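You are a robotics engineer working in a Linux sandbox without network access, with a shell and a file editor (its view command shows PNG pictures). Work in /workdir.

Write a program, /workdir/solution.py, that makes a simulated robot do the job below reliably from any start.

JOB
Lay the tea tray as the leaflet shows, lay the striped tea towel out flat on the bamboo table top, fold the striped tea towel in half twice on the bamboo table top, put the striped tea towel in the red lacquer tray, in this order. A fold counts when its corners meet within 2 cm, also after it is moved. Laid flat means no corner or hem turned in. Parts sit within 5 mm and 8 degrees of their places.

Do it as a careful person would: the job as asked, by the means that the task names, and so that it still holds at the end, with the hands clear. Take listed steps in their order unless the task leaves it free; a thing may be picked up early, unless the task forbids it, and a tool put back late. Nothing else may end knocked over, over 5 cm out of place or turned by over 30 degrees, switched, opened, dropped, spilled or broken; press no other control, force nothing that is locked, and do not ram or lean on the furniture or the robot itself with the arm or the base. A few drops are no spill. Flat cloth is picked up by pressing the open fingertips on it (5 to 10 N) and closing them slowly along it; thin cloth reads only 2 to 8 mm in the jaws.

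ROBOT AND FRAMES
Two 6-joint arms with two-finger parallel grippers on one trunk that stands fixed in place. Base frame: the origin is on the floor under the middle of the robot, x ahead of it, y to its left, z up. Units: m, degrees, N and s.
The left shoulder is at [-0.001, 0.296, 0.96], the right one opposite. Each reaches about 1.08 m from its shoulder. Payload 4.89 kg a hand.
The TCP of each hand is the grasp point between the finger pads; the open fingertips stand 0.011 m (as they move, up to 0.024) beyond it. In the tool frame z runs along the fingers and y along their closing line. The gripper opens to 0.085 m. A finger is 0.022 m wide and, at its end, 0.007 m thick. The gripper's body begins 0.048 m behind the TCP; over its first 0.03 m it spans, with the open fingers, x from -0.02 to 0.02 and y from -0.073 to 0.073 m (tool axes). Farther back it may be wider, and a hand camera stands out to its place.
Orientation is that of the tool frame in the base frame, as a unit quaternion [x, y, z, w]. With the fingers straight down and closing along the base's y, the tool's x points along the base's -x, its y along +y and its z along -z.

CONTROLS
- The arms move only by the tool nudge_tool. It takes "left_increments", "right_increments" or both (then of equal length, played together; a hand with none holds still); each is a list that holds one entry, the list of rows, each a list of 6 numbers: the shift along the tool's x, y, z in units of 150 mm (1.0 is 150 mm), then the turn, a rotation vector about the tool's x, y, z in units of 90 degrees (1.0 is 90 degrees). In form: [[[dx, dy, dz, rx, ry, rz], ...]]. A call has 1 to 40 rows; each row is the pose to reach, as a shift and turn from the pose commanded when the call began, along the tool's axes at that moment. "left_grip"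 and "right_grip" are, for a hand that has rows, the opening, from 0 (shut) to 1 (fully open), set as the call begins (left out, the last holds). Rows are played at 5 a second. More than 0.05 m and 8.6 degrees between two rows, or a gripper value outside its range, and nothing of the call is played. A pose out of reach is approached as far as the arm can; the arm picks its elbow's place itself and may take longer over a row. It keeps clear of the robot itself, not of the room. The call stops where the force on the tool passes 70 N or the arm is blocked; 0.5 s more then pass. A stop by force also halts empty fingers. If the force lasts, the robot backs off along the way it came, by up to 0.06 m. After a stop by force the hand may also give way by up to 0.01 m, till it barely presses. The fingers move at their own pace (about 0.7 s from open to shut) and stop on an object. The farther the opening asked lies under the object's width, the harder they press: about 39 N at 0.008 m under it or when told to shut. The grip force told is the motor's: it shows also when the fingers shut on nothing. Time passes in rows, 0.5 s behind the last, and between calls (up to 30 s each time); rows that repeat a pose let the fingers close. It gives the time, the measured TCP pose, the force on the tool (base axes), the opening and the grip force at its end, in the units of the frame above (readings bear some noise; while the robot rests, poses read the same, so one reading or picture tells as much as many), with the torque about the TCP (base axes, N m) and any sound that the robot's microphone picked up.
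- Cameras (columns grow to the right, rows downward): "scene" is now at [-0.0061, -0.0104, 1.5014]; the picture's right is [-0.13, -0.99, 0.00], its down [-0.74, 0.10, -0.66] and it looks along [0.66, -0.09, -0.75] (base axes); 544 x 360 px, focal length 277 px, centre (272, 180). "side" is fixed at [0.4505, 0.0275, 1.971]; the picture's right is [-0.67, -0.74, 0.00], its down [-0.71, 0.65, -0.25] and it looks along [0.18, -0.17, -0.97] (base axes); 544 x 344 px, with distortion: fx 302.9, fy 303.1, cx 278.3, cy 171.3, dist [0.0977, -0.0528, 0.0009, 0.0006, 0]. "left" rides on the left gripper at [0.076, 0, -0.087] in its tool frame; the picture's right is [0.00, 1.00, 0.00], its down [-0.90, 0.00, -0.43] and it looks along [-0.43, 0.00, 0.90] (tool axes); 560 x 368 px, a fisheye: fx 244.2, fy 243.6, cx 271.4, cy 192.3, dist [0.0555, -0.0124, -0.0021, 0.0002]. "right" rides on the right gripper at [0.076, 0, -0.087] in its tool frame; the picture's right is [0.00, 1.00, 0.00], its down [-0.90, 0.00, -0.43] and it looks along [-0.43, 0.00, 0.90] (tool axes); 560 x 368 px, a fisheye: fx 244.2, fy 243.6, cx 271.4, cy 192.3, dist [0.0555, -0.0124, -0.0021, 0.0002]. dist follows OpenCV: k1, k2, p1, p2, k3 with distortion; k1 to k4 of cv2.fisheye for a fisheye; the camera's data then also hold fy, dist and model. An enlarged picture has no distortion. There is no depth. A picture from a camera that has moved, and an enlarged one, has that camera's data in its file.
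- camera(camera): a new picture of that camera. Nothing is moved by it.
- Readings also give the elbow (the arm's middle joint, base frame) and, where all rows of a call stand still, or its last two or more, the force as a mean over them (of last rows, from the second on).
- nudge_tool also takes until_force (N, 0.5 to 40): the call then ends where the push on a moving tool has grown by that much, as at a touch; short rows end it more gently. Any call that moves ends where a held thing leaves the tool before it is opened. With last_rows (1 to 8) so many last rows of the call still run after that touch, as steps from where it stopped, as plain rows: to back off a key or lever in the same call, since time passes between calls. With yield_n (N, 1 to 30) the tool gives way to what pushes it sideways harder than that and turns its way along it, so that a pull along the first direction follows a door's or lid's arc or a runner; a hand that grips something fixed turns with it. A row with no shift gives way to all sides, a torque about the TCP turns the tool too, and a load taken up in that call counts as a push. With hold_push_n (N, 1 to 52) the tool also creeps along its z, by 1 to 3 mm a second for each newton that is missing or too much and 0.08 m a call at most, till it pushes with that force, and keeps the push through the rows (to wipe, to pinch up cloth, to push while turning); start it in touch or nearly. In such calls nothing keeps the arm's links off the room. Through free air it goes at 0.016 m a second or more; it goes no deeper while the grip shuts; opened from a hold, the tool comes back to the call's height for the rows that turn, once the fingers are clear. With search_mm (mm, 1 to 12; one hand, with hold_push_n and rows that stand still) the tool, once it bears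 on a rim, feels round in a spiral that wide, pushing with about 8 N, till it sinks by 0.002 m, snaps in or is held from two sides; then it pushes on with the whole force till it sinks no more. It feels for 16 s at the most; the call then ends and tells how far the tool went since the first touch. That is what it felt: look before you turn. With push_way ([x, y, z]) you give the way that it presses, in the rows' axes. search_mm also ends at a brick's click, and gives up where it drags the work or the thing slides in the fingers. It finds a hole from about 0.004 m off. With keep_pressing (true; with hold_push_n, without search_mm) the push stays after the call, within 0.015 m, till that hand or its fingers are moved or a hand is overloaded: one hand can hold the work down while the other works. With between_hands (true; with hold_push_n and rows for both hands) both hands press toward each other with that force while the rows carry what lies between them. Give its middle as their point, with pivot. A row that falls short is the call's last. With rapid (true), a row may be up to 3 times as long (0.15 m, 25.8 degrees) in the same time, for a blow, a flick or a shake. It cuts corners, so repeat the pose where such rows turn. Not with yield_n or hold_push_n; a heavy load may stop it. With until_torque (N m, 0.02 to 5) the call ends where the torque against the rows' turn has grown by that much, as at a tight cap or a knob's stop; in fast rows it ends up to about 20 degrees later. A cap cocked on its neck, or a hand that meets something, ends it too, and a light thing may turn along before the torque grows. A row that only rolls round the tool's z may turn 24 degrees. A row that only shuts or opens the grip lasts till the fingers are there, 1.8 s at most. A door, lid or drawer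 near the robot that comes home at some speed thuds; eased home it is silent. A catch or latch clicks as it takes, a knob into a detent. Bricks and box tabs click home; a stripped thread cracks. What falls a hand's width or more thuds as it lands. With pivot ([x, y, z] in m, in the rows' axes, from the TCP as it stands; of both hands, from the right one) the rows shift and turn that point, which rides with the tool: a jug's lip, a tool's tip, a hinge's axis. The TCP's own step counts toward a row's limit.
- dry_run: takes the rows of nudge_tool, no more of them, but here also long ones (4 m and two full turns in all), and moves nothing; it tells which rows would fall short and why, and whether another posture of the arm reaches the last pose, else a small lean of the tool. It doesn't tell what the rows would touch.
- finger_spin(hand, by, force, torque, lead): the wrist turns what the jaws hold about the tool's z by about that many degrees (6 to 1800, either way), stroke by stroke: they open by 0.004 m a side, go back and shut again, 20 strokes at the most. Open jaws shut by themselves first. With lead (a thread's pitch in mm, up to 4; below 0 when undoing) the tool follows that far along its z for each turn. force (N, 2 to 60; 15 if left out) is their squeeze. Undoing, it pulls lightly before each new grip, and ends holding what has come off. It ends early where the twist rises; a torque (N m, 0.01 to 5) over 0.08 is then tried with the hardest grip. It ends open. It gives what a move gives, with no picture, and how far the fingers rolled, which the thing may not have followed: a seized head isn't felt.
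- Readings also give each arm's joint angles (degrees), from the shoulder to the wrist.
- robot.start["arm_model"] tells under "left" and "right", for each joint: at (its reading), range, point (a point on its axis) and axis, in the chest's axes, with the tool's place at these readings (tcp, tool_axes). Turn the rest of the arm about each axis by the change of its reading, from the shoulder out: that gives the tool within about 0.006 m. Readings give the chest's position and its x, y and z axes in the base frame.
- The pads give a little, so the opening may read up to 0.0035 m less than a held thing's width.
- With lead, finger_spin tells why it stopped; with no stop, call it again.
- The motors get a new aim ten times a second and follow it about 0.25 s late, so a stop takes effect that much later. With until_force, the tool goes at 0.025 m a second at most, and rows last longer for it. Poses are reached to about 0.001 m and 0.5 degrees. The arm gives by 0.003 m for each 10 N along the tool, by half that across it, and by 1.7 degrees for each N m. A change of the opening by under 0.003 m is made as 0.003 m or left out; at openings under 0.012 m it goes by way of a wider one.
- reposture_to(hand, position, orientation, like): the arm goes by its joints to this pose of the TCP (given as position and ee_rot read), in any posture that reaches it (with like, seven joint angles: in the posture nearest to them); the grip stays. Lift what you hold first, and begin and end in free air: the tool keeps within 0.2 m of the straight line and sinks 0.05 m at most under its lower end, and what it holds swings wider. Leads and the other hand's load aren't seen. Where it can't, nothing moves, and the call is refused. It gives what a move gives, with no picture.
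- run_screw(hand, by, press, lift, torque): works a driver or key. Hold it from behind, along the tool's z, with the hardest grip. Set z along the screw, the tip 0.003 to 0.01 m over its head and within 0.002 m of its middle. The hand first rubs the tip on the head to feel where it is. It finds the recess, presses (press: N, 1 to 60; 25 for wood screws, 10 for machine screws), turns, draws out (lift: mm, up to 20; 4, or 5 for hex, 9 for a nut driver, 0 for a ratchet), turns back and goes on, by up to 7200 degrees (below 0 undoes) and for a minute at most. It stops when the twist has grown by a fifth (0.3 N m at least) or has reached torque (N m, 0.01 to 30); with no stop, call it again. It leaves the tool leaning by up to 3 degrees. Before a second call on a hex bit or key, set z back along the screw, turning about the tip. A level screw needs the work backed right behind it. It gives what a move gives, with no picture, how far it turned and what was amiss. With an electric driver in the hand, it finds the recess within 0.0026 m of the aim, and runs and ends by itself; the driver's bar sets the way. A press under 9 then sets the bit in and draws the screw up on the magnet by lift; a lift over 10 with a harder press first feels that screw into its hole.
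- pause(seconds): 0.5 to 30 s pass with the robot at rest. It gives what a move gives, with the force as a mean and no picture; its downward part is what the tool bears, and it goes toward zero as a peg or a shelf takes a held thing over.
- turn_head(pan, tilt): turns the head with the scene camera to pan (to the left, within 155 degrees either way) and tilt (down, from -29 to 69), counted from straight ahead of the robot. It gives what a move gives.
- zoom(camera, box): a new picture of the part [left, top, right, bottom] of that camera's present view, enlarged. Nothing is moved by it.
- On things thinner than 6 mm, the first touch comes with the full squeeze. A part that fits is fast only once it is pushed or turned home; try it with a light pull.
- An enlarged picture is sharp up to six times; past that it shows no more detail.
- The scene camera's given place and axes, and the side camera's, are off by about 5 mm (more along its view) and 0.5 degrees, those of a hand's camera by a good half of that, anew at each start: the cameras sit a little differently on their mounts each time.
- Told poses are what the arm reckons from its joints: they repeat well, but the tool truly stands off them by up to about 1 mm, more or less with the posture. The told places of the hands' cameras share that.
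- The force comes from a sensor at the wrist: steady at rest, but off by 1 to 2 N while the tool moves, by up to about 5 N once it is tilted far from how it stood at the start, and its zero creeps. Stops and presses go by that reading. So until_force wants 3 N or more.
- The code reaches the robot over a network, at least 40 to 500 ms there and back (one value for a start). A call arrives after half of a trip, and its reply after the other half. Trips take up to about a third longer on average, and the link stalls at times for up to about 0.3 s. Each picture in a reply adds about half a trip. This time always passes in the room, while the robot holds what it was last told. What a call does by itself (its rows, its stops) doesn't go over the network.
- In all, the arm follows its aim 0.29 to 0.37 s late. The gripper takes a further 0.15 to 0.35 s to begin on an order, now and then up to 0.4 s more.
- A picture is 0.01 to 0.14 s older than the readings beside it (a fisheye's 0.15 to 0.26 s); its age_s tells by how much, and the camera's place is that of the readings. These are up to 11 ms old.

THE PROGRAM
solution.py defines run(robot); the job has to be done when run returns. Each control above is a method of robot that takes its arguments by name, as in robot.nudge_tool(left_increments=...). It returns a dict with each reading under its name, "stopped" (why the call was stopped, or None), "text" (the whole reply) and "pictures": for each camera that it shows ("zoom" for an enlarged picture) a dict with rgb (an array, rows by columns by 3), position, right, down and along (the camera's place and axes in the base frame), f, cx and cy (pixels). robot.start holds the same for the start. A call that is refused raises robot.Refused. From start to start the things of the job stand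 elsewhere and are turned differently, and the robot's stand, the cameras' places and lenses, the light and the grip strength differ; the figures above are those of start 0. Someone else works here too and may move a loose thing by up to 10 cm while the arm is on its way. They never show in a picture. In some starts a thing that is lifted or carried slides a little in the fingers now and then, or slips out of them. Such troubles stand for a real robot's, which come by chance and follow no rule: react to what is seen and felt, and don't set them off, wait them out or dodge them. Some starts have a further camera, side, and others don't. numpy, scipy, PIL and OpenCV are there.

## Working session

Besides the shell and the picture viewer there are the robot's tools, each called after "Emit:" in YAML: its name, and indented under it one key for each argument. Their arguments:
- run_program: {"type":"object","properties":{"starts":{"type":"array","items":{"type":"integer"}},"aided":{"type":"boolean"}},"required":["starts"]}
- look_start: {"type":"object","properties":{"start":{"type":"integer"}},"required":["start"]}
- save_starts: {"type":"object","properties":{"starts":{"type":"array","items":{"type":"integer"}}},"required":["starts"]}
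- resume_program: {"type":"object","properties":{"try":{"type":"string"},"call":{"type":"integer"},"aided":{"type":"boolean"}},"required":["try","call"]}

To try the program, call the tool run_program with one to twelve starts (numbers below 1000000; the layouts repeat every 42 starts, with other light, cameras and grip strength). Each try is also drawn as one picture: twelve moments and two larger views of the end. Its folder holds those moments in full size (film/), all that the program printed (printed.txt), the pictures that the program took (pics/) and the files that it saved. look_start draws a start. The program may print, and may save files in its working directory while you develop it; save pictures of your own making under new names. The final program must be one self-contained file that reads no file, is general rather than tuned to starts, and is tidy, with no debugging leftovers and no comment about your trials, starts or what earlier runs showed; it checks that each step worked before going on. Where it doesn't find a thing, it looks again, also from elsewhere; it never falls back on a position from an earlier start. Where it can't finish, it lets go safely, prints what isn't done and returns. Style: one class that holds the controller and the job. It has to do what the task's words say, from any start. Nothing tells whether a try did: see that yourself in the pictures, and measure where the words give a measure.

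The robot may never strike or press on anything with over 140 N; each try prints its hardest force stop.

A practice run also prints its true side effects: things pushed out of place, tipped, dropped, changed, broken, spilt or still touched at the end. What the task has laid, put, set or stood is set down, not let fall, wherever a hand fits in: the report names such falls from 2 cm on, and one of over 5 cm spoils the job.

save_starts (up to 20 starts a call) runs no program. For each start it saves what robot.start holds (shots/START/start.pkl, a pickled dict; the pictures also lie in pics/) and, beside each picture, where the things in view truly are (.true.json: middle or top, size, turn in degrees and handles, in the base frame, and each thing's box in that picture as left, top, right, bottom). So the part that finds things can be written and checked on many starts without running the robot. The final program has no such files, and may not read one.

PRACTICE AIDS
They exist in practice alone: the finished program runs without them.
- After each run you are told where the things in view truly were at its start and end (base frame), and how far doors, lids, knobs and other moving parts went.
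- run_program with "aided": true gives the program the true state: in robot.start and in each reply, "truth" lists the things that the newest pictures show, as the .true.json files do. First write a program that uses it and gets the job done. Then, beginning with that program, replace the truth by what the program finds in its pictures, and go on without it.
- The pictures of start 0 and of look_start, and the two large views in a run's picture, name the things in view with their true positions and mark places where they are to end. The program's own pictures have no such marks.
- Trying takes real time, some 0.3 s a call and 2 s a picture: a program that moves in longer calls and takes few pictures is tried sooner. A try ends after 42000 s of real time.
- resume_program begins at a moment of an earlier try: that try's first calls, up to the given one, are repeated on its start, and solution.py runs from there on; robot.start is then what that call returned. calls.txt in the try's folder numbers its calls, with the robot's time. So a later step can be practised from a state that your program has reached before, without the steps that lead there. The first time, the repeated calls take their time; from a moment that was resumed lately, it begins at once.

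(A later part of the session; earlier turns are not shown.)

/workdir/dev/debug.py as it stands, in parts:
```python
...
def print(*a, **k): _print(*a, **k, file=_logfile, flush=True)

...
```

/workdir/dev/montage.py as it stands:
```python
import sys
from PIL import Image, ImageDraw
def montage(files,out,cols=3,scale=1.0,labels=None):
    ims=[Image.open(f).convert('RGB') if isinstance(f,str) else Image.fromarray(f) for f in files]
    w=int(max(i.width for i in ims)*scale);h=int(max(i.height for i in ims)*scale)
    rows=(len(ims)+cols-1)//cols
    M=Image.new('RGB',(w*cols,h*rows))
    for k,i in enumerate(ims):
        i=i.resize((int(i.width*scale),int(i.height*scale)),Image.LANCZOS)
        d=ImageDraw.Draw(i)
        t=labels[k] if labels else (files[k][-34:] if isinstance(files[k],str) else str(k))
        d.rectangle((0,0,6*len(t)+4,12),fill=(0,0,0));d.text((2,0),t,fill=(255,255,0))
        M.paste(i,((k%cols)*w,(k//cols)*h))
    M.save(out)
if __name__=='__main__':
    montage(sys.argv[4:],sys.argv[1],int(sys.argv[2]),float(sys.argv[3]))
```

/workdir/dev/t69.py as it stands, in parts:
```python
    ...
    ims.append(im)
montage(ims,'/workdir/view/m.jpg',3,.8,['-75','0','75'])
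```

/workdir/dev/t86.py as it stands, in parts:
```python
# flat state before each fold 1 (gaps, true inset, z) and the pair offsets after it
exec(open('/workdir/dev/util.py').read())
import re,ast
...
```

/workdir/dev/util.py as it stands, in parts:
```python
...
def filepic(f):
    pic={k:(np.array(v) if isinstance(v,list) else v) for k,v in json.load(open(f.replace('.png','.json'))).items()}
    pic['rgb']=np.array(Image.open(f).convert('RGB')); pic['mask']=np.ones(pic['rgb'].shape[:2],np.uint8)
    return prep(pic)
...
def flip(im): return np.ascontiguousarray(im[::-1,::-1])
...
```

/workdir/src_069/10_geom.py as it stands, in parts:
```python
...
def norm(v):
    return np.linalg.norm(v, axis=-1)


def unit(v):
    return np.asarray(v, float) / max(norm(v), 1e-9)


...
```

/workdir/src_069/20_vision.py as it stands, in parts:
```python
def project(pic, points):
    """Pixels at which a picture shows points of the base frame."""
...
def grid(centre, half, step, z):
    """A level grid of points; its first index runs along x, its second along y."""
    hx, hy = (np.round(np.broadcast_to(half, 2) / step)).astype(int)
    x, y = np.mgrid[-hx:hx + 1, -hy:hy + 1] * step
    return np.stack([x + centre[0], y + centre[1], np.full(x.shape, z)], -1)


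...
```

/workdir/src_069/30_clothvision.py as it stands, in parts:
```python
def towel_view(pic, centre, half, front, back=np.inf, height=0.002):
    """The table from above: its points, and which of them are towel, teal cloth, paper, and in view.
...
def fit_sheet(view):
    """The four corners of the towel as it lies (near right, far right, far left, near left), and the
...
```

Emit:
run_program:
  starts: [421,424,427,429,431,432,434,436,437,438,440,441]

```text
start 421: the program ran to its end; ended at 957 s after 391 calls; force stops 1, the hardest at 79 N; side effects: none; picture: runs/070_start421/film.png
truly, at the start (base frame, m): clay teapot middle [0.612, -0.509, 0.767], turned -91.0 degrees; teapot lid middle [0.52, -0.518, 0.754], turned 174.0 degrees; small tea cup middle [0.673, -0.272, 0.756], turned -68.0 degrees; small tea cup middle [0.524, -0.298, 0.756], turned -47.0 degrees; small tea cup middle [0.537, -0.39, 0.756], turned 178.0 degrees; striped tea towel middle [0.709, -0.121, 0.761], its own corners [[0.694, -0.012, 0.741], [0.674, -0.131, 0.741], [0.745, -0.236, 0.741], [0.816, -0.028, 0.752]], 24% lying open; bamboo table top top [0.784, -0.12, 0.74], turned -90.0 degrees; towel tray top [0.741, 0.211, 0.744], turned -95.0 degrees; tea tray middle [0.734, -0.435, 0.751], turned -90.0 degrees; red lacquer tray middle [0.741, 0.211, 0.749], turned -95.0 degrees
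truly, at the end (base frame, m): clay teapot middle [0.733, -0.494, 0.785], turned -90.0 degrees; teapot lid middle [0.733, -0.494, 0.82], turned 174.0 degrees; small tea cup middle [0.76, -0.387, 0.774], turned -69.0 degrees; small tea cup middle [0.7, -0.356, 0.774], turned -46.0 degrees; small tea cup middle [0.701, -0.418, 0.774], turned 178.0 degrees; striped tea towel middle [0.748, 0.211, 0.749], its own corners [[0.822, 0.291, 0.748], [0.814, 0.29, 0.746], [0.821, 0.292, 0.755], [0.82, 0.292, 0.748]], 26% lying open; bamboo table top top [0.784, -0.12, 0.74], turned -90.0 degrees; towel tray top [0.741, 0.211, 0.744], turned -95.0 degrees; tea tray middle [0.734, -0.435, 0.751], turned -90.0 degrees; red lacquer tray middle [0.741, 0.211, 0.749], turned -95.0 degrees

start 424: the program ran to its end; ended at 722 s after 258 calls; force stops 0; side effects: none; picture: runs/070_start424/film.png
truly, at the start (base frame, m): clay teapot middle [0.586, -0.478, 0.767], turned -97.0 degrees; teapot lid middle [0.486, -0.519, 0.754], turned 23.0 degrees; small tea cup middle [0.546, -0.186, 0.756], turned 105.0 degrees; small tea cup middle [0.608, -0.259, 0.756], turned -179.0 degrees; small tea cup middle [0.708, -0.26, 0.756], turned -96.0 degrees; striped tea towel middle [0.73, -0.127, 0.762], its own corners [[0.754, -0.006, 0.741], [0.693, -0.125, 0.741], [0.723, -0.236, 0.741], [0.776, -0.078, 0.764]], 21% lying open; bamboo table top top [0.784, -0.12, 0.74], turned -90.0 degrees; towel tray top [0.717, 0.201, 0.744], turned -95.0 degrees; red lacquer tray middle [0.717, 0.201, 0.749], turned -95.0 degrees; tea tray middle [0.734, -0.435, 0.751], turned -90.0 degrees
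truly, at the end (base frame, m): clay teapot middle [0.733, -0.495, 0.785], turned -90.0 degrees; teapot lid middle [0.733, -0.494, 0.82], turned 22.0 degrees; small tea cup middle [0.699, -0.356, 0.774], turned 105.0 degrees; small tea cup middle [0.701, -0.419, 0.774], turned -179.0 degrees; small tea cup middle [0.76, -0.387, 0.774], turned -95.0 degrees; striped tea towel middle [0.726, 0.201, 0.748], its own corners [[0.803, 0.281, 0.746], [0.795, 0.279, 0.745], [0.797, 0.283, 0.755], [0.797, 0.287, 0.747]], 26% lying open; bamboo table top top [0.784, -0.12, 0.74], turned -90.0 degrees; towel tray top [0.717, 0.201, 0.744], turned -95.0 degrees; tea tray middle [0.734, -0.435, 0.751], turned -90.0 degrees; red lacquer tray middle [0.717, 0.201, 0.749], turned -95.0 degrees

start 427: the program ran to its end; ended at 2850 s after 991 calls; force stops 0; side effects: none; picture: runs/070_start427/film.png
truly, at the start (base frame, m): clay teapot middle [0.611, -0.481, 0.767], turned -93.0 degrees; teapot lid middle [0.524, -0.516, 0.754], turned 176.0 degrees; small tea cup middle [0.524, -0.408, 0.756], turned 121.0 degrees; small tea cup middle [0.594, -0.199, 0.756], turned -47.0 degrees; small tea cup middle [0.571, -0.313, 0.756], turned -130.0 degrees; striped tea towel middle [0.741, -0.169, 0.759], its own corners [[0.749, -0.056, 0.741], [0.702, -0.162, 0.741], [0.732, -0.285, 0.741], [0.846, -0.081, 0.741]], 27% lying open; bamboo table top top [0.784, -0.12, 0.74], turned -90.0 degrees; towel tray top [0.665, 0.193, 0.744], turned -81.0 degrees; red lacquer tray middle [0.665, 0.193, 0.749], turned -81.0 degrees; tea tray middle [0.734, -0.435, 0.751], turned -90.0 degrees
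truly, at the end (base frame, m): clay teapot middle [0.734, -0.493, 0.785], turned -90.0 degrees; teapot lid middle [0.734, -0.493, 0.82], turned 176.0 degrees; small tea cup middle [0.7, -0.418, 0.774], turned 116.0 degrees; small tea cup middle [0.7, -0.356, 0.774], turned -47.0 degrees; small tea cup middle [0.761, -0.387, 0.774], turned -130.0 degrees; striped tea towel middle [0.665, 0.196, 0.749], its own corners [[0.718, 0.297, 0.752], [0.702, 0.272, 0.761], [0.717, 0.289, 0.745], [0.711, 0.29, 0.746]], 26% lying open; bamboo table top top [0.784, -0.12, 0.74], turned -90.0 degrees; towel tray top [0.665, 0.193, 0.744], turned -81.0 degrees; red lacquer tray middle [0.665, 0.193, 0.749], turned -81.0 degrees; tea tray middle [0.734, -0.435, 0.751], turned -90.0 degrees
Taking the towel anew: the fold came out uneven.
Taking the towel anew: the towel has left the fingers.
Taking the towel anew: the towel would not lie flat.

start 429: the program ran to its end; ended at 674 s after 265 calls; force stops 0; side effects: none; picture: runs/070_start429/film.png
truly, at the start (base frame, m): clay teapot middle [0.602, -0.446, 0.767], turned -84.0 degrees; teapot lid middle [0.516, -0.447, 0.754], turned -68.0 degrees; small tea cup middle [0.49, -0.362, 0.756], turned -81.0 degrees; small tea cup middle [0.643, -0.216, 0.756], turned 89.0 degrees; small tea cup middle [0.526, -0.222, 0.756], turned -35.0 degrees; striped tea towel middle [0.667, -0.064, 0.761], its own corners [[0.662, 0.049, 0.741], [0.632, -0.071, 0.741], [0.688, -0.179, 0.741], [0.764, 0.015, 0.774]], 23% lying open; bamboo table top top [0.784, -0.12, 0.74], turned -90.0 degrees; towel tray top [0.696, 0.198, 0.744], turned -98.0 degrees; tea tray middle [0.734, -0.435, 0.751], turned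 -90.0 degrees; red lacquer tray middle [0.696, 0.198, 0.749], turned -98.0 degrees
truly, at the end (base frame, m): clay teapot middle [0.733, -0.495, 0.785], turned -90.0 degrees; teapot lid middle [0.732, -0.494, 0.82], turned -64.0 degrees; small tea cup middle [0.7, -0.419, 0.774], turned -81.0 degrees; small tea cup middle [0.759, -0.388, 0.774], turned 89.0 degrees; small tea cup middle [0.7, -0.356, 0.774], turned -35.0 degrees; striped tea towel middle [0.701, 0.197, 0.748], its own corners [[0.777, 0.272, 0.745], [0.777, 0.274, 0.747], [0.779, 0.275, 0.748], [0.776, 0.274, 0.752]], 26% lying open; bamboo table top top [0.784, -0.12, 0.74], turned -90.0 degrees; towel tray top [0.696, 0.198, 0.744], turned -98.0 degrees; red lacquer tray middle [0.696, 0.198, 0.749], turned -98.0 degrees; tea tray middle [0.734, -0.435, 0.751], turned -90.0 degrees

start 431: the program ran to its end; ended at 2016 s after 742 calls; force stops 0; side effects: none; picture: runs/070_start431/film.png
truly, at the start (base frame, m): clay teapot middle [0.569, -0.492, 0.767], turned -92.0 degrees; teapot lid middle [0.475, -0.537, 0.754], turned 150.0 degrees; small tea cup middle [0.521, -0.37, 0.756], turned -5.0 degrees; small tea cup middle [0.493, -0.226, 0.756], turned -169.0 degrees; small tea cup middle [0.609, -0.314, 0.756], turned -73.0 degrees; striped tea towel middle [0.639, -0.099, 0.761], its own corners [[0.674, 0.008, 0.741], [0.6, -0.09, 0.741], [0.616, -0.218, 0.741], [0.745, -0.041, 0.741]], 24% lying open; bamboo table top top [0.784, -0.12, 0.74], turned -90.0 degrees; towel tray top [0.645, 0.168, 0.744], turned -83.0 degrees; red lacquer tray middle [0.645, 0.168, 0.749], turned -83.0 degrees; tea tray middle [0.734, -0.435, 0.751], turned -90.0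 degrees
truly, at the end (base frame, m): clay teapot middle [0.735, -0.493, 0.785], turned -90.0 degrees; teapot lid middle [0.735, -0.493, 0.82], turned 151.0 degrees; small tea cup middle [0.701, -0.418, 0.774], turned -5.0 degrees; small tea cup middle [0.702, -0.356, 0.774], turned -170.0 degrees; small tea cup middle [0.76, -0.387, 0.774], turned -73.0 degrees; striped tea towel middle [0.644, 0.171, 0.749], its own corners [[0.702, 0.27, 0.75], [0.699, 0.263, 0.757], [0.698, 0.259, 0.745], [0.691, 0.261, 0.746]], 27% lying open; bamboo table top top [0.784, -0.12, 0.74], turned -90.0 degrees; towel tray top [0.645, 0.168, 0.744], turned -83.0 degrees; red lacquer tray middle [0.645, 0.168, 0.749], turned -83.0 degrees; tea tray middle [0.734, -0.435, 0.751], turned -90.0 degrees
Taking the towel anew: the fold came out uneven.
Taking the towel anew: the fold came out uneven.
Taking the towel anew: the fold came out uneven.

start 432: the program ran to its end; ended at 696 s after 261 calls; force stops 0; side effects: none; picture: runs/070_start432/film.png
truly, at the start (base frame, m): clay teapot middle [0.595, -0.522, 0.767], turned -85.0 degrees; teapot lid middle [0.5, -0.485, 0.754], turned 109.0 degrees; small tea cup middle [0.499, -0.274, 0.756], turned -19.0 degrees; small tea cup middle [0.484, -0.382, 0.756], turned 6.0 degrees; small tea cup middle [0.602, -0.37, 0.756], turned -97.0 degrees; striped tea towel middle [0.748, -0.158, 0.758], its own corners [[0.764, -0.031, 0.741], [0.705, -0.145, 0.742], [0.754, -0.277, 0.741], [0.803, -0.103, 0.754]], 24% lying open; bamboo table top top [0.784, -0.12, 0.74], turned -90.0 degrees; towel tray top [0.649, 0.164, 0.744], turned -88.0 degrees; red lacquer tray middle [0.649, 0.164, 0.749],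 turned -88.0 degrees; tea tray middle [0.734, -0.435, 0.751], turned -90.0 degrees
truly, at the end (base frame, m): clay teapot middle [0.735, -0.494, 0.785], turned -90.0 degrees; teapot lid middle [0.735, -0.494, 0.82], turned 108.0 degrees; small tea cup middle [0.702, -0.357, 0.774], turned -19.0 degrees; small tea cup middle [0.699, -0.418, 0.774], turned 6.0 degrees; small tea cup middle [0.76, -0.389, 0.774], turned -97.0 degrees; striped tea towel middle [0.655, 0.167, 0.749], its own corners [[0.724, 0.254, 0.747], [0.714, 0.252, 0.746], [0.715, 0.258, 0.756], [0.715, 0.259, 0.747]], 26% lying open; bamboo table top top [0.784, -0.12, 0.74], turned -90.0 degrees; towel tray top [0.649, 0.164, 0.744], turned -88.0 degrees; red lacquer tray middle [0.649, 0.164, 0.749], turned -88.0 degrees; tea tray middle [0.734, -0.435, 0.751], turned -90.0 degrees

start 434: the program ran to its end; ended at 587 s after 247 calls; force stops 0; side effects: none; picture: runs/070_start434/film.png
truly, at the start (base frame, m): clay teapot middle [0.64, -0.559, 0.767], turned -88.0 degrees; teapot lid middle [0.525, -0.536, 0.754], turned -85.0 degrees; small tea cup middle [0.596, -0.406, 0.756], turned -86.0 degrees; small tea cup middle [0.602, -0.247, 0.756], turned 7.0 degrees; small tea cup middle [0.749, -0.318, 0.756], turned -84.0 degrees; striped tea towel middle [0.713, -0.175, 0.761], its own corners [[0.707, -0.059, 0.741], [0.666, -0.169, 0.742], [0.731, -0.289, 0.741], [0.844, -0.13, 0.759]], 26% lying open; bamboo table top top [0.834, -0.17, 0.74], turned -90.0 degrees; towel tray top [0.759, 0.112, 0.744], turned -93.0 degrees; red lacquer tray middle [0.759, 0.112, 0.749], turned -93.0 degrees; tea tray middle [0.784, -0.485, 0.751], turned -90.0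 degrees
truly, at the end (base frame, m): clay teapot middle [0.784, -0.545, 0.785], turned -90.0 degrees; teapot lid middle [0.785, -0.544, 0.82], turned -82.0 degrees; small tea cup middle [0.75, -0.469, 0.774], turned -86.0 degrees; small tea cup middle [0.751, -0.406, 0.774], turned 6.0 degrees; small tea cup middle [0.811, -0.438, 0.774], turned -85.0 degrees; striped tea towel middle [0.763, 0.115, 0.748], its own corners [[0.836, 0.194, 0.745], [0.831, 0.195, 0.75], [0.836, 0.195, 0.752], [0.834, 0.192, 0.753]], 26% lying open; bamboo table top top [0.834, -0.17, 0.74], turned -90.0 degrees; towel tray top [0.759, 0.112, 0.744], turned -93.0 degrees; tea tray middle [0.784, -0.485, 0.751], turned -90.0 degrees; red lacquer tray middle [0.759, 0.112, 0.749], turned -93.0 degrees

start 436: the program ran to its end; ended at 722 s after 272 calls; force stops 0; side effects: none; picture: runs/070_start436/film.png
truly, at the start (base frame, m): clay teapot middle [0.594, -0.468, 0.767], turned -88.0 degrees; teapot lid middle [0.497, -0.507, 0.754], turned -124.0 degrees; small tea cup middle [0.496, -0.425, 0.756], turned -100.0 degrees; small tea cup middle [0.528, -0.216, 0.756], turned -176.0 degrees; small tea cup middle [0.685, -0.263, 0.756], turned 53.0 degrees; striped tea towel middle [0.694, -0.056, 0.761], its own corners [[0.688, 0.055, 0.741], [0.654, -0.061, 0.742], [0.687, -0.172, 0.741], [0.7, 0.007, 0.77]], 19% lying open; bamboo table top top [0.784, -0.12, 0.74], turned -90.0 degrees; towel tray top [0.66, 0.197, 0.744], turned -88.0 degrees; red lacquer tray middle [0.66, 0.197, 0.749], turned -88.0 degrees; tea tray middle [0.734, -0.435, 0.751], turned -90.0 degrees
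truly, at the end (base frame, m): clay teapot middle [0.735, -0.495, 0.785], turned -90.0 degrees; teapot lid middle [0.735, -0.495, 0.82], turned -124.0 degrees; small tea cup middle [0.7, -0.418, 0.774], turned -100.0 degrees; small tea cup middle [0.701, -0.355, 0.774], turned -176.0 degrees; small tea cup middle [0.761, -0.388, 0.774], turned 54.0 degrees; striped tea towel middle [0.664, 0.2, 0.748], its own corners [[0.732, 0.288, 0.746], [0.724, 0.286, 0.745], [0.726, 0.285, 0.764], [0.726, 0.291, 0.747]], 26% lying open; bamboo table top top [0.784, -0.12, 0.74], turned -90.0 degrees; towel tray top [0.66, 0.197, 0.744], turned -88.0 degrees; red lacquer tray middle [0.66, 0.197, 0.749], turned -88.0 degrees; tea tray middle [0.734, -0.435, 0.751], turned -90.0 degrees

start 437: the program ran to its end; ended at 763 s after 277 calls; force stops 0; side effects: none; picture: runs/070_start437/film.png
truly, at the start (base frame, m): clay teapot middle [0.679, -0.556, 0.767], turned -101.0 degrees; teapot lid middle [0.583, -0.567, 0.754], turned 85.0 degrees; small tea cup middle [0.581, -0.428, 0.756], turned 78.0 degrees; small tea cup middle [0.705, -0.418, 0.756], turned 106.0 degrees; small tea cup middle [0.616, -0.323, 0.756], turned -90.0 degrees; striped tea towel middle [0.746, -0.121, 0.76], its own corners [[0.762, -0.004, 0.741], [0.703, -0.107, 0.742], [0.754, -0.238, 0.741], [0.842, -0.033, 0.76]], 23% lying open; bamboo table top top [0.884, -0.17, 0.74], turned -90.0 degrees; towel tray top [0.793, 0.146, 0.744], turned -102.0 degrees; red lacquer tray middle [0.793, 0.146, 0.749], turned -102.0 degrees
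truly, at the end (base frame, m): clay teapot middle [0.835, -0.546, 0.785], turned -89.0 degrees; teapot lid middle [0.835, -0.547, 0.82], turned 85.0 degrees; small tea cup middle [0.8, -0.469, 0.774], turned 79.0 degrees; small tea cup middle [0.861, -0.439, 0.774], turned 107.0 degrees; small tea cup middle [0.801, -0.407, 0.774], turned -90.0 degrees; striped tea towel middle [0.8, 0.147, 0.748], its own corners [[0.883, 0.219, 0.752], [0.886, 0.218, 0.752], [0.882, 0.216, 0.747], [0.88, 0.214, 0.745]], 26% lying open; bamboo table top top [0.884, -0.17, 0.74], turned -90.0 degrees; towel tray top [0.793, 0.146, 0.744], turned -102.0 degrees; red lacquer tray middle [0.793, 0.146, 0.749], turned -102.0 degrees; tea tray middle [0.834, -0.485, 0.751], turned -90.0 degrees
Taking the towel anew: the fingers got no hold of the towel.

start 438: the program ran to its end; ended at 688 s after 287 calls; force stops 0; side effects: none; picture: runs/070_start438/film.png
truly, at the start (base frame, m): clay teapot middle [0.608, -0.544, 0.767], turned -95.0 degrees; teapot lid middle [0.492, -0.556, 0.754], turned -85.0 degrees; small tea cup middle [0.489, -0.401, 0.756], turned -76.0 degrees; small tea cup middle [0.57, -0.404, 0.756], turned 63.0 degrees; small tea cup middle [0.529, -0.31, 0.756], turned -56.0 degrees; striped tea towel middle [0.745, -0.158, 0.762], its own corners [[0.713, -0.049, 0.741], [0.713, -0.17, 0.742], [0.782, -0.264, 0.741], [0.757, -0.107, 0.767]], 20% lying open; towel tray top [0.626, 0.116, 0.744], turned -81.0 degrees; red lacquer tray middle [0.626, 0.116, 0.749], turned -81.0 degrees
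truly, at the end (base frame, m): clay teapot middle [0.732, -0.543, 0.785], turned -90.0 degrees; teapot lid middle [0.731, -0.543, 0.82], turned -85.0 degrees; small tea cup middle [0.7, -0.468, 0.774], turned -76.0 degrees; small tea cup middle [0.759, -0.436, 0.774], turned 63.0 degrees; small tea cup middle [0.7, -0.406, 0.774], turned -56.0 degrees; striped tea towel middle [0.627, 0.121, 0.748], its own corners [[0.678, 0.215, 0.747], [0.676, 0.213, 0.745], [0.678, 0.215, 0.758], [0.681, 0.217, 0.748]], 26% lying open; bamboo table top top [0.784, -0.17, 0.74], turned -90.0 degrees; towel tray top [0.626, 0.116, 0.744], turned -81.0 degrees; red lacquer tray middle [0.626, 0.116, 0.749], turned -81.0 degrees; tea tray middle [0.734, -0.485, 0.751], turned -90.0 degrees
Taking the towel anew: the fingers got no hold of the towel.
Taking the towel anew: the fingers got no hold of the towel.

start 440: the program ran to its end; ended at 1042 s after 418 calls; force stops 0; side effects: none; picture: runs/070_start440/film.png
truly, at the start (base frame, m): clay teapot middle [0.634, -0.532, 0.767], turned -67.0 degrees; teapot lid middle [0.526, -0.587, 0.754], turned -65.0 degrees; small tea cup middle [0.56, -0.379, 0.756], turned -168.0 degrees; small tea cup middle [0.669, -0.343, 0.756], turned 90.0 degrees; small tea cup middle [0.652, -0.415, 0.756], turned -90.0 degrees; striped tea towel middle [0.719, -0.133, 0.763], its own corners [[0.761, -0.028, 0.741], [0.679, -0.122, 0.741], [0.7, -0.248, 0.741], [0.835, -0.099, 0.766]], 22% lying open; bamboo table top top [0.834, -0.17, 0.74], turned -90.0 degrees; towel tray top [0.641, 0.124, 0.744], turned -98.0 degrees; red lacquer tray middle [0.641, 0.124, 0.749], turned -98.0 degrees; tea tray middle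 [0.784, -0.485, 0.751], turned -90.0 degrees
truly, at the end (base frame, m): clay teapot middle [0.784, -0.546, 0.785], turned -90.0 degrees; teapot lid middle [0.782, -0.545, 0.82], turned -65.0 degrees; small tea cup middle [0.75, -0.405, 0.774], turned -168.0 degrees; small tea cup middle [0.75, -0.468, 0.774], turned 89.0 degrees; small tea cup middle [0.808, -0.437, 0.774], turned -90.0 degrees; striped tea towel middle [0.64, 0.131, 0.749], its own corners [[0.727, 0.2, 0.748], [0.718, 0.196, 0.761], [0.725, 0.198, 0.746], [0.722, 0.2, 0.747]], 26% lying open; bamboo table top top [0.834, -0.17, 0.74], turned -90.0 degrees; towel tray top [0.641, 0.124, 0.744], turned -98.0 degrees; red lacquer tray middle [0.641, 0.124, 0.749], turned -98.0 degrees; tea tray middle [0.784, -0.485, 0.751], turned -90.0 degrees

start 441: the program ran to its end; ended at 844 s after 335 calls; force stops 0; side effects: none; picture: runs/070_start441/film.png
truly, at the start (base frame, m): clay teapot middle [0.506, -0.584, 0.767], turned -85.0 degrees; teapot lid middle [0.388, -0.628, 0.754], turned -165.0 degrees; small tea cup middle [0.395, -0.541, 0.756], turned -163.0 degrees; small tea cup middle [0.419, -0.425, 0.756], turned 107.0 degrees; small tea cup middle [0.521, -0.302, 0.756], turned -112.0 degrees; striped tea towel middle [0.554, -0.164, 0.76], its own corners [[0.585, -0.063, 0.741], [0.518, -0.161, 0.741], [0.548, -0.278, 0.741], [0.66, -0.086, 0.741]], 23% lying open; bamboo table top top [0.684, -0.22, 0.74], turned -90.0 degrees; towel tray top [0.555, 0.069, 0.744], turned -98.0 degrees; red lacquer tray middle [0.555, 0.069, 0.749], turned -98.0 degrees; tea tray middle [0.634, -0.535, 0.751], turned -90.0 degrees
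truly, at the end (base frame, m): clay teapot middle [0.634, -0.595, 0.785], turned -91.0 degrees; teapot lid middle [0.634, -0.595, 0.82], turned -167.0 degrees; small tea cup middle [0.661, -0.489, 0.774], turned -168.0 degrees; small tea cup middle [0.6, -0.519, 0.774], turned 107.0 degrees; small tea cup middle [0.6, -0.456, 0.774], turned -98.0 degrees; striped tea towel middle [0.558, 0.071, 0.749], its own corners [[0.643, 0.14, 0.747], [0.636, 0.138, 0.746], [0.632, 0.141, 0.77], [0.636, 0.146, 0.746]], 26% lying open; bamboo table top top [0.684, -0.22, 0.74], turned -90.0 degrees; towel tray top [0.555, 0.069, 0.744], turned -98.0 degrees; red lacquer tray middle [0.555, 0.069, 0.749], turned -98.0 degrees; tea tray middle [0.634, -0.535, 0.751], turned -90.0 degrees
```

```bash
cd /workdir; cp solution.py solution_070.py; ls runs/070_start427 runs/070_start427/pics | tail -30; tail -30 runs/070_start441/calls.txt | cut -c1-200; grep -n -i "stop" runs/070_start421/calls.txt | cut -c1-200 | head -20
```

```text
794_zoom.json
794_zoom.png
816_zoom.json
816_zoom.png
829_zoom.json
829_zoom.png
842_zoom.json
842_zoom.png
856_zoom.json
856_zoom.png
869_zoom.json
869_zoom.png
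883_zoom.json
883_zoom.png
896_zoom.json
896_zoom.png
909_zoom.json
909_zoom.png
930_zoom.json
930_zoom.png
949_zoom.json
949_zoom.png
961_zoom.json
961_zoom.png
972_zoom.json
972_zoom.png
982_zoom.json
982_zoom.png
992_zoom.json
992_zoom.png
306 779.4 s nudge_tool
307 780.8 s nudge_tool
308 784.5 s nudge_tool
309 787.5 s nudge_tool
310 787.6 s zoom
311 789.8 s nudge_tool
312 789.9 s zoom
313 793.7 s nudge_tool
314 797.2 s nudge_tool
315 799.1 s nudge_tool
316 801.1 s nudge_tool
317 802.8 s nudge_tool
318 804.4 s nudge_tool
319 805.9 s nudge_tool
320 807.3 s nudge_tool
321 808.8 s nudge_tool
322 813.8 s nudge_tool
323 818.6 s nudge_tool
324 821.5 s nudge_tool
325 823.3 s nudge_tool
326 826.8 s nudge_tool
327 830.6 s nudge_tool
328 830.7 s zoom
329 833.9 s nudge_tool
330 834.0 s camera
331 837.1 s nudge_tool
332 837.2 s zoom
333 840.6 s nudge_tool
334 840.6 s zoom
335 843.9 s nudge_tool
```

```bash
cd /workdir; cat > dev/pk.py <<'E'
# usage: pk.py cols width RUN_START:lo-hi ...   (pictures of unaided runs)
exec(open('/workdir/dev/util.py').read())
a=sys.argv; w=int(a[2]); L=[]
for spec in a[3:]:
    r,g=spec.split(':'); lo,hi=map(int,(g.split('-')*2)[:2])
    L+=[f for f in sorted(glob.glob(f'/workdir/runs/{r.replace("_","_start")}/pics/*.png'),key=lambda f:int(f.split('/')[-1].split('_')[0])) if lo<=int(f.split('/')[-1].split('_')[0])<=hi and 'zoom' in f]
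def im(f):
    x=np.array(Image.open(f).convert('RGB')); return cv2.resize(x,(w,w*x.shape[0]//x.shape[1]),interpolation=cv2.INTER_AREA)
montage([im(f) for f in L],'view/m.jpg',int(a[1]),1,[f.split('start')[-1][:-9].replace('/pics','') for f in L])
E
ls runs/070_start441/pics | grep png | tail -22 | tr '\n' ' '; python3 dev/pk.py 4 400 070_441:200-335
```

```text
122_zoom.png 138_zoom.png 154_zoom.png 169_zoom.png 184_zoom.png 207_zoom.png 228_zoom.png 242_zoom.png 264_zoom.png 276_zoom.png 289_zoom.png 300_zoom.png 311_zoom.png 328_zoom.png 339_zoom.png 349_zoom.png 360_zoom.png 362_zoom.png 379_zoom.png 381_right.png 383_zoom.png 385_zoom.png 
```

View /workdir/view/m.jpg

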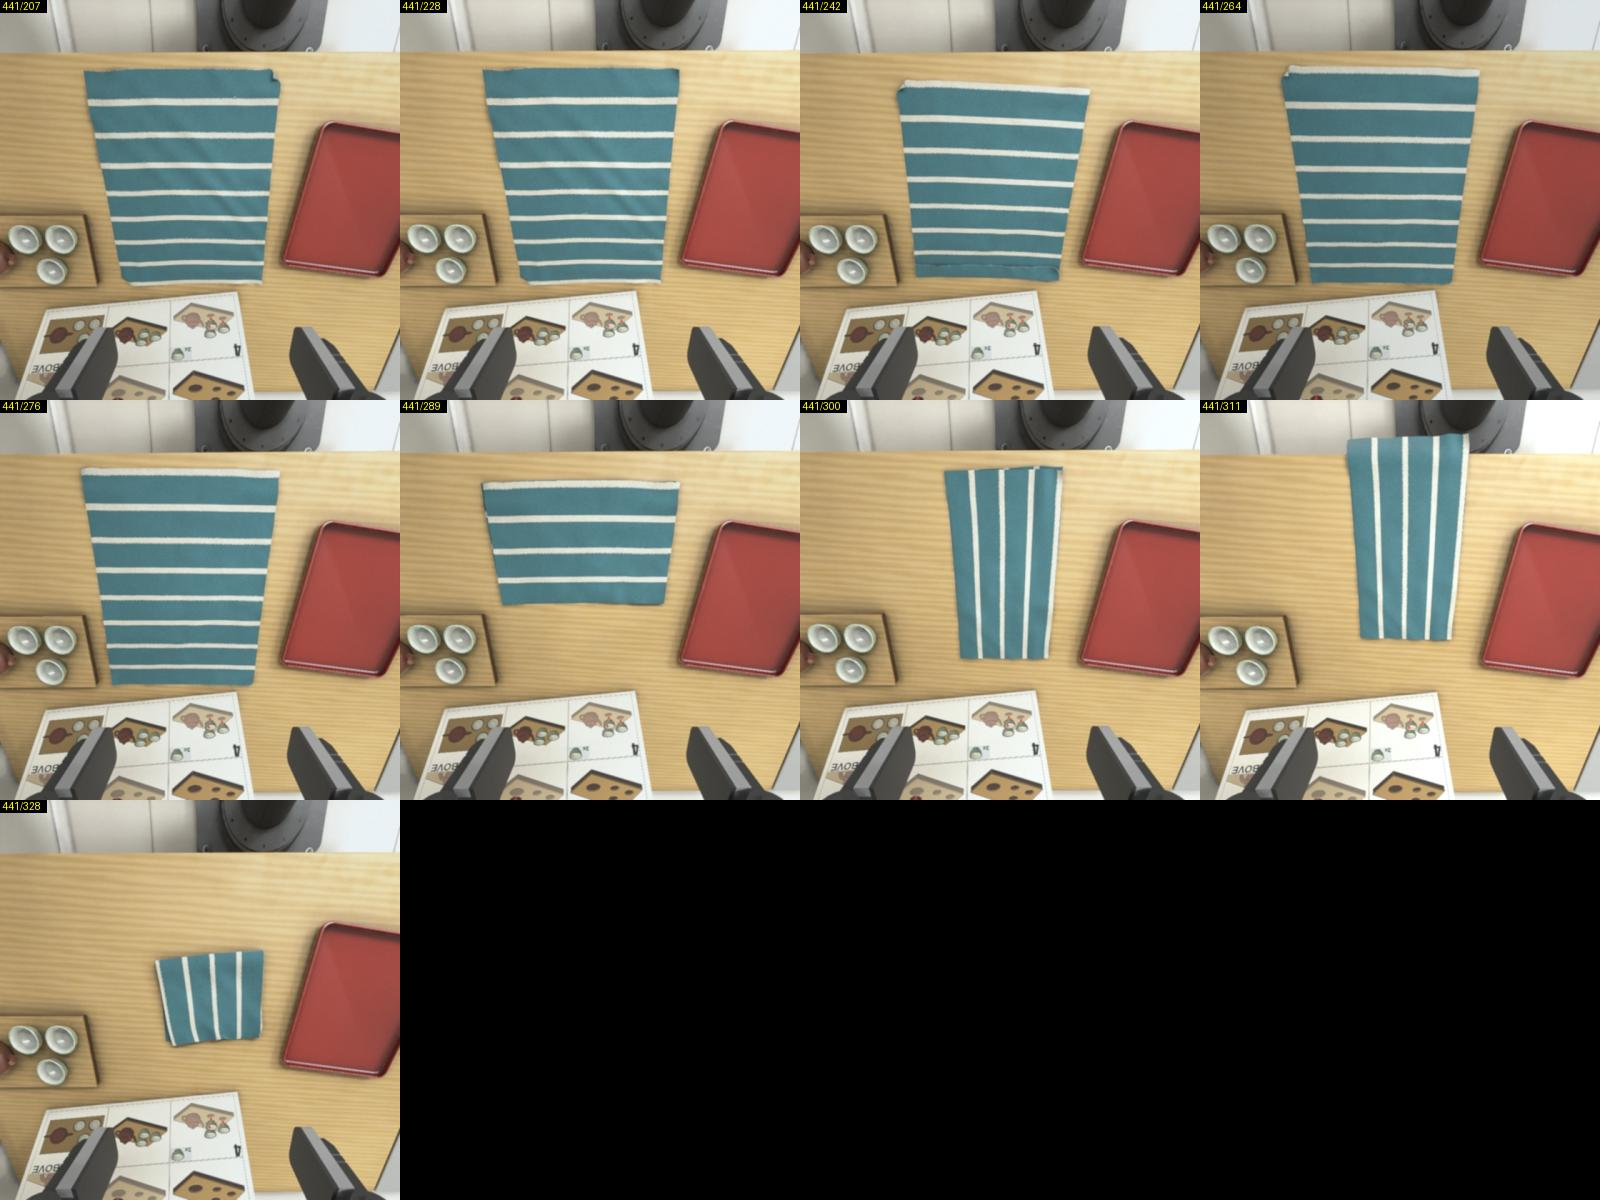

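```bash
cd /workdir; for r in 421 424 427 429 431 432 434 436 437 438 440 441; do echo $r $(ls runs/070_start$r/pics | grep png | sort -n | tail -7 | tr '\n' ' '); done; cat > /tmp/v.py <<'E'
exec(open('/workdir/dev/util.py').read())
ims=[];lab=[]
for r,m in ((427,(.71,.285)),(441,(.636,.14)),(436,(.727,.287)),(440,(.722,.198)),(431,(.698,.263)),(429,(.777,.274))):
    fs=sorted(glob.glob(f'/workdir/runs/070_start{r}/pics/*.png'),key=lambda f:int(f.split('/')[-1].split('_')[0]))
    k=max(i for i,f in enumerate(fs) if f.endswith('_right.png'))
    for f in (fs[k-1],):
        p=filepic(f); pts=grid(m,.05,.0002,.75); uv=project(p,pts).astype(np.float32)
        ims.append(flip(cv2.remap(p['rgb'],uv,None,cv2.INTER_CUBIC))); lab.append(f.split('start')[-1]); print(f,p['position'],p['f'])
montage(ims,'view/m.jpg',3,1,lab)
E
python3 /tmp/v.py
```

```text
421 409_zoom.png 419_zoom.png 421_zoom.png 438_zoom.png 440_right.png 442_zoom.png 444_zoom.png
424 267_zoom.png 278_zoom.png 280_zoom.png 297_zoom.png 299_right.png 301_zoom.png 303_zoom.png
427 1029_zoom.png 1039_zoom.png 1041_zoom.png 1057_zoom.png 1059_right.png 1061_zoom.png 1063_zoom.png
429 273_zoom.png 284_zoom.png 286_zoom.png 303_zoom.png 306_right.png 308_zoom.png 310_zoom.png
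431 773_zoom.png 783_zoom.png 785_zoom.png 801_zoom.png 804_right.png 806_zoom.png 808_zoom.png
432 269_zoom.png 280_zoom.png 282_zoom.png 299_zoom.png 301_right.png 303_zoom.png 306_zoom.png
434 254_zoom.png 264_zoom.png 267_zoom.png 284_zoom.png 286_right.png 288_zoom.png 290_zoom.png
436 281_zoom.png 292_zoom.png 294_zoom.png 311_zoom.png 313_right.png 315_zoom.png 318_zoom.png
437 287_zoom.png 298_zoom.png 300_zoom.png 317_zoom.png 319_right.png 321_zoom.png 324_zoom.png
438 298_zoom.png 309_zoom.png 311_zoom.png 327_zoom.png 329_right.png 331_zoom.png 334_zoom.png
440 436_zoom.png 446_zoom.png 449_zoom.png 465_zoom.png 467_right.png 469_zoom.png 471_zoom.png
441 349_zoom.png 360_zoom.png 362_zoom.png 379_zoom.png 381_right.png 383_zoom.png 385_zoom.png
/workdir/runs/070_start427/pics/1057_zoom.png [0.6138 0.108  1.185 ] 404.5
/workdir/runs/070_start441/pics/379_zoom.png [ 0.5107 -0.0137  1.1878] 405.9
/workdir/runs/070_start436/pics/311_zoom.png [0.6091 0.1103 1.1876] 406.5
/workdir/runs/070_start440/pics/465_zoom.png [0.5945 0.0447 1.1859] 403.9
/workdir/runs/070_start431/pics/801_zoom.png [0.6018 0.0895 1.1861] 403.8
/workdir/runs/070_start429/pics/303_zoom.png [0.6349 0.105  1.186 ] 402.3
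```

View /workdir/view/m.jpg

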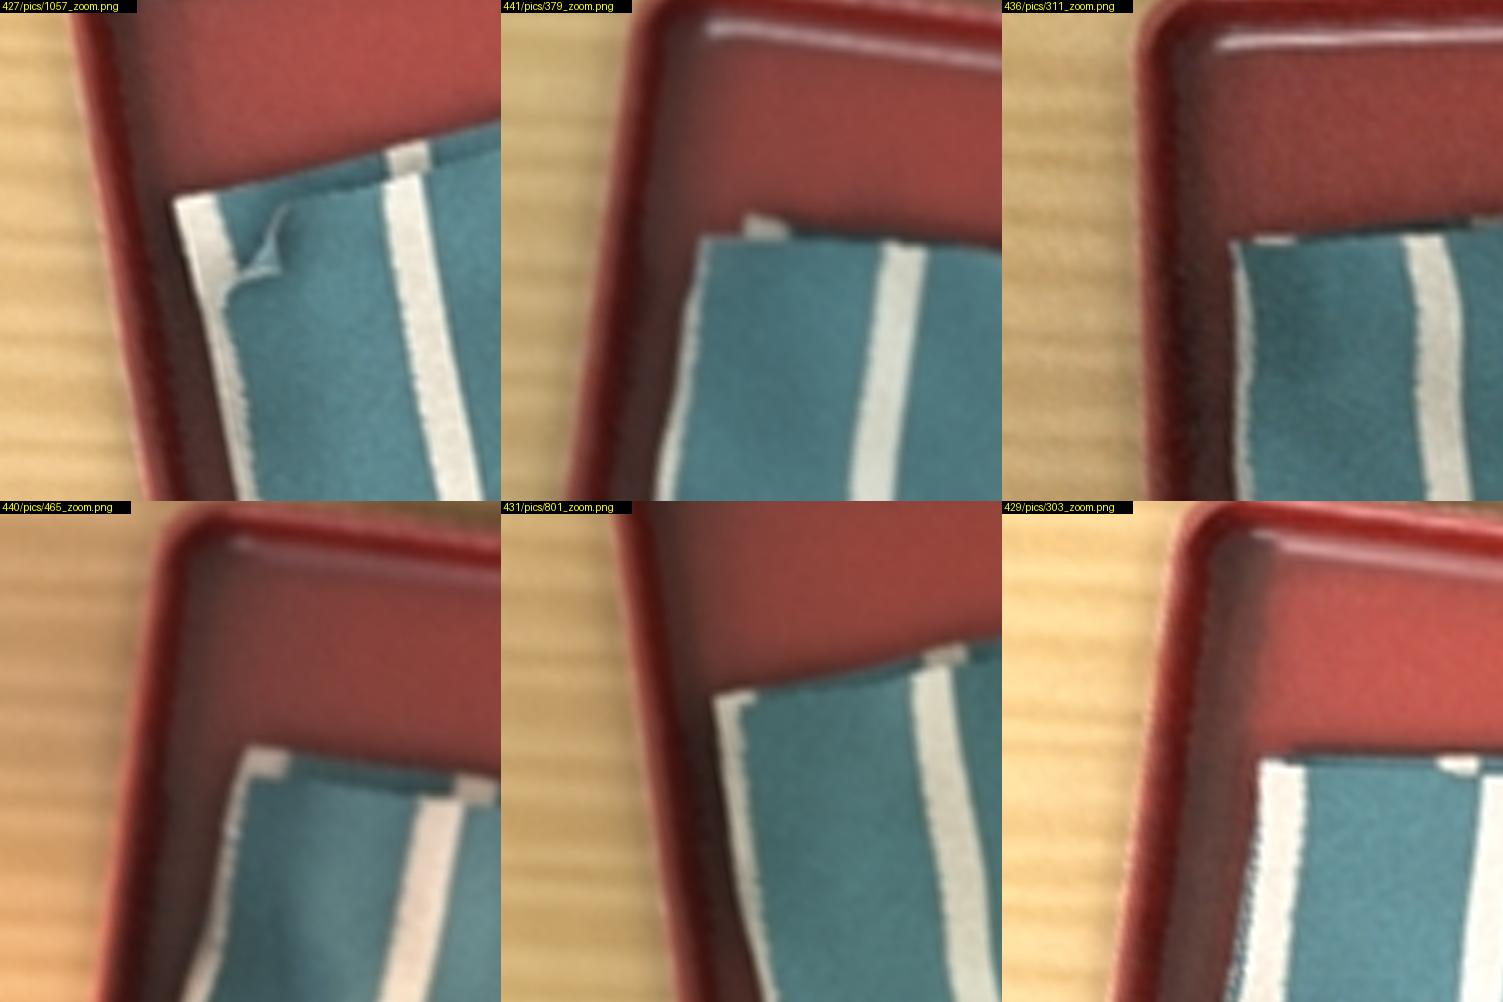

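```bash
cd /workdir; ls runs/070_start427/pics | grep png | sort -n | tail -16 | tr '\n' ' '; cat > /tmp/v.py <<'E'
exec(open('/workdir/dev/util.py').read())
ims=[];lab=[]
for r,front,ns in ((427,.435,None),(441,.335,None),(436,.435,None)):
    fs=sorted(glob.glob(f'/workdir/runs/070_start{r}/pics/*.png'),key=lambda f:int(f.split('/')[-1].split('_')[0]))
    k=max(i for i,f in enumerate(fs) if f.endswith('_right.png'))
    for f,c in zip(fs[k-9:k-2],(1,1,0,3,3,2,3) if 0 else range(7)):
        p=filepic(f); v=towel_view(p,p['position'][:2]+(.05,0),.31,front); s=fit_sheet(v)
        if s is None: continue
        sh=s[0]; L=norm(np.roll(sh,-1,0)-sh)
        kind='flat' if L[0]>.33 else 'half' if L[1]>.25 else 'halfT' if L[0]>.25 else 'q' if L[0]<L[1] else 'qT'
        m=sh[{'flat':1,'half':0,'halfT':3,'q':2,'qT':3}[kind]]
        pts=grid(m+.015*unit(sh.mean(0)-m),.045,.0004,.744); uv=project(p,pts).astype(np.float32)
        ims.append(flip(cv2.remap(p['rgb'],uv,None,cv2.INTER_CUBIC))); lab.append(f.split('start')[-1].replace('pics/','')[:-9]+kind)
montage(ims,'view/m.jpg',7,1,lab)
E
python3 /tmp/v.py
```

```text
909_zoom.png 930_zoom.png 949_zoom.png 961_zoom.png 972_zoom.png 982_zoom.png 992_zoom.png 1002_zoom.png 1018_zoom.png 1029_zoom.png 1039_zoom.png 1041_zoom.png 1057_zoom.png 1059_right.png 1061_zoom.png 1063_zoom.png 
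```

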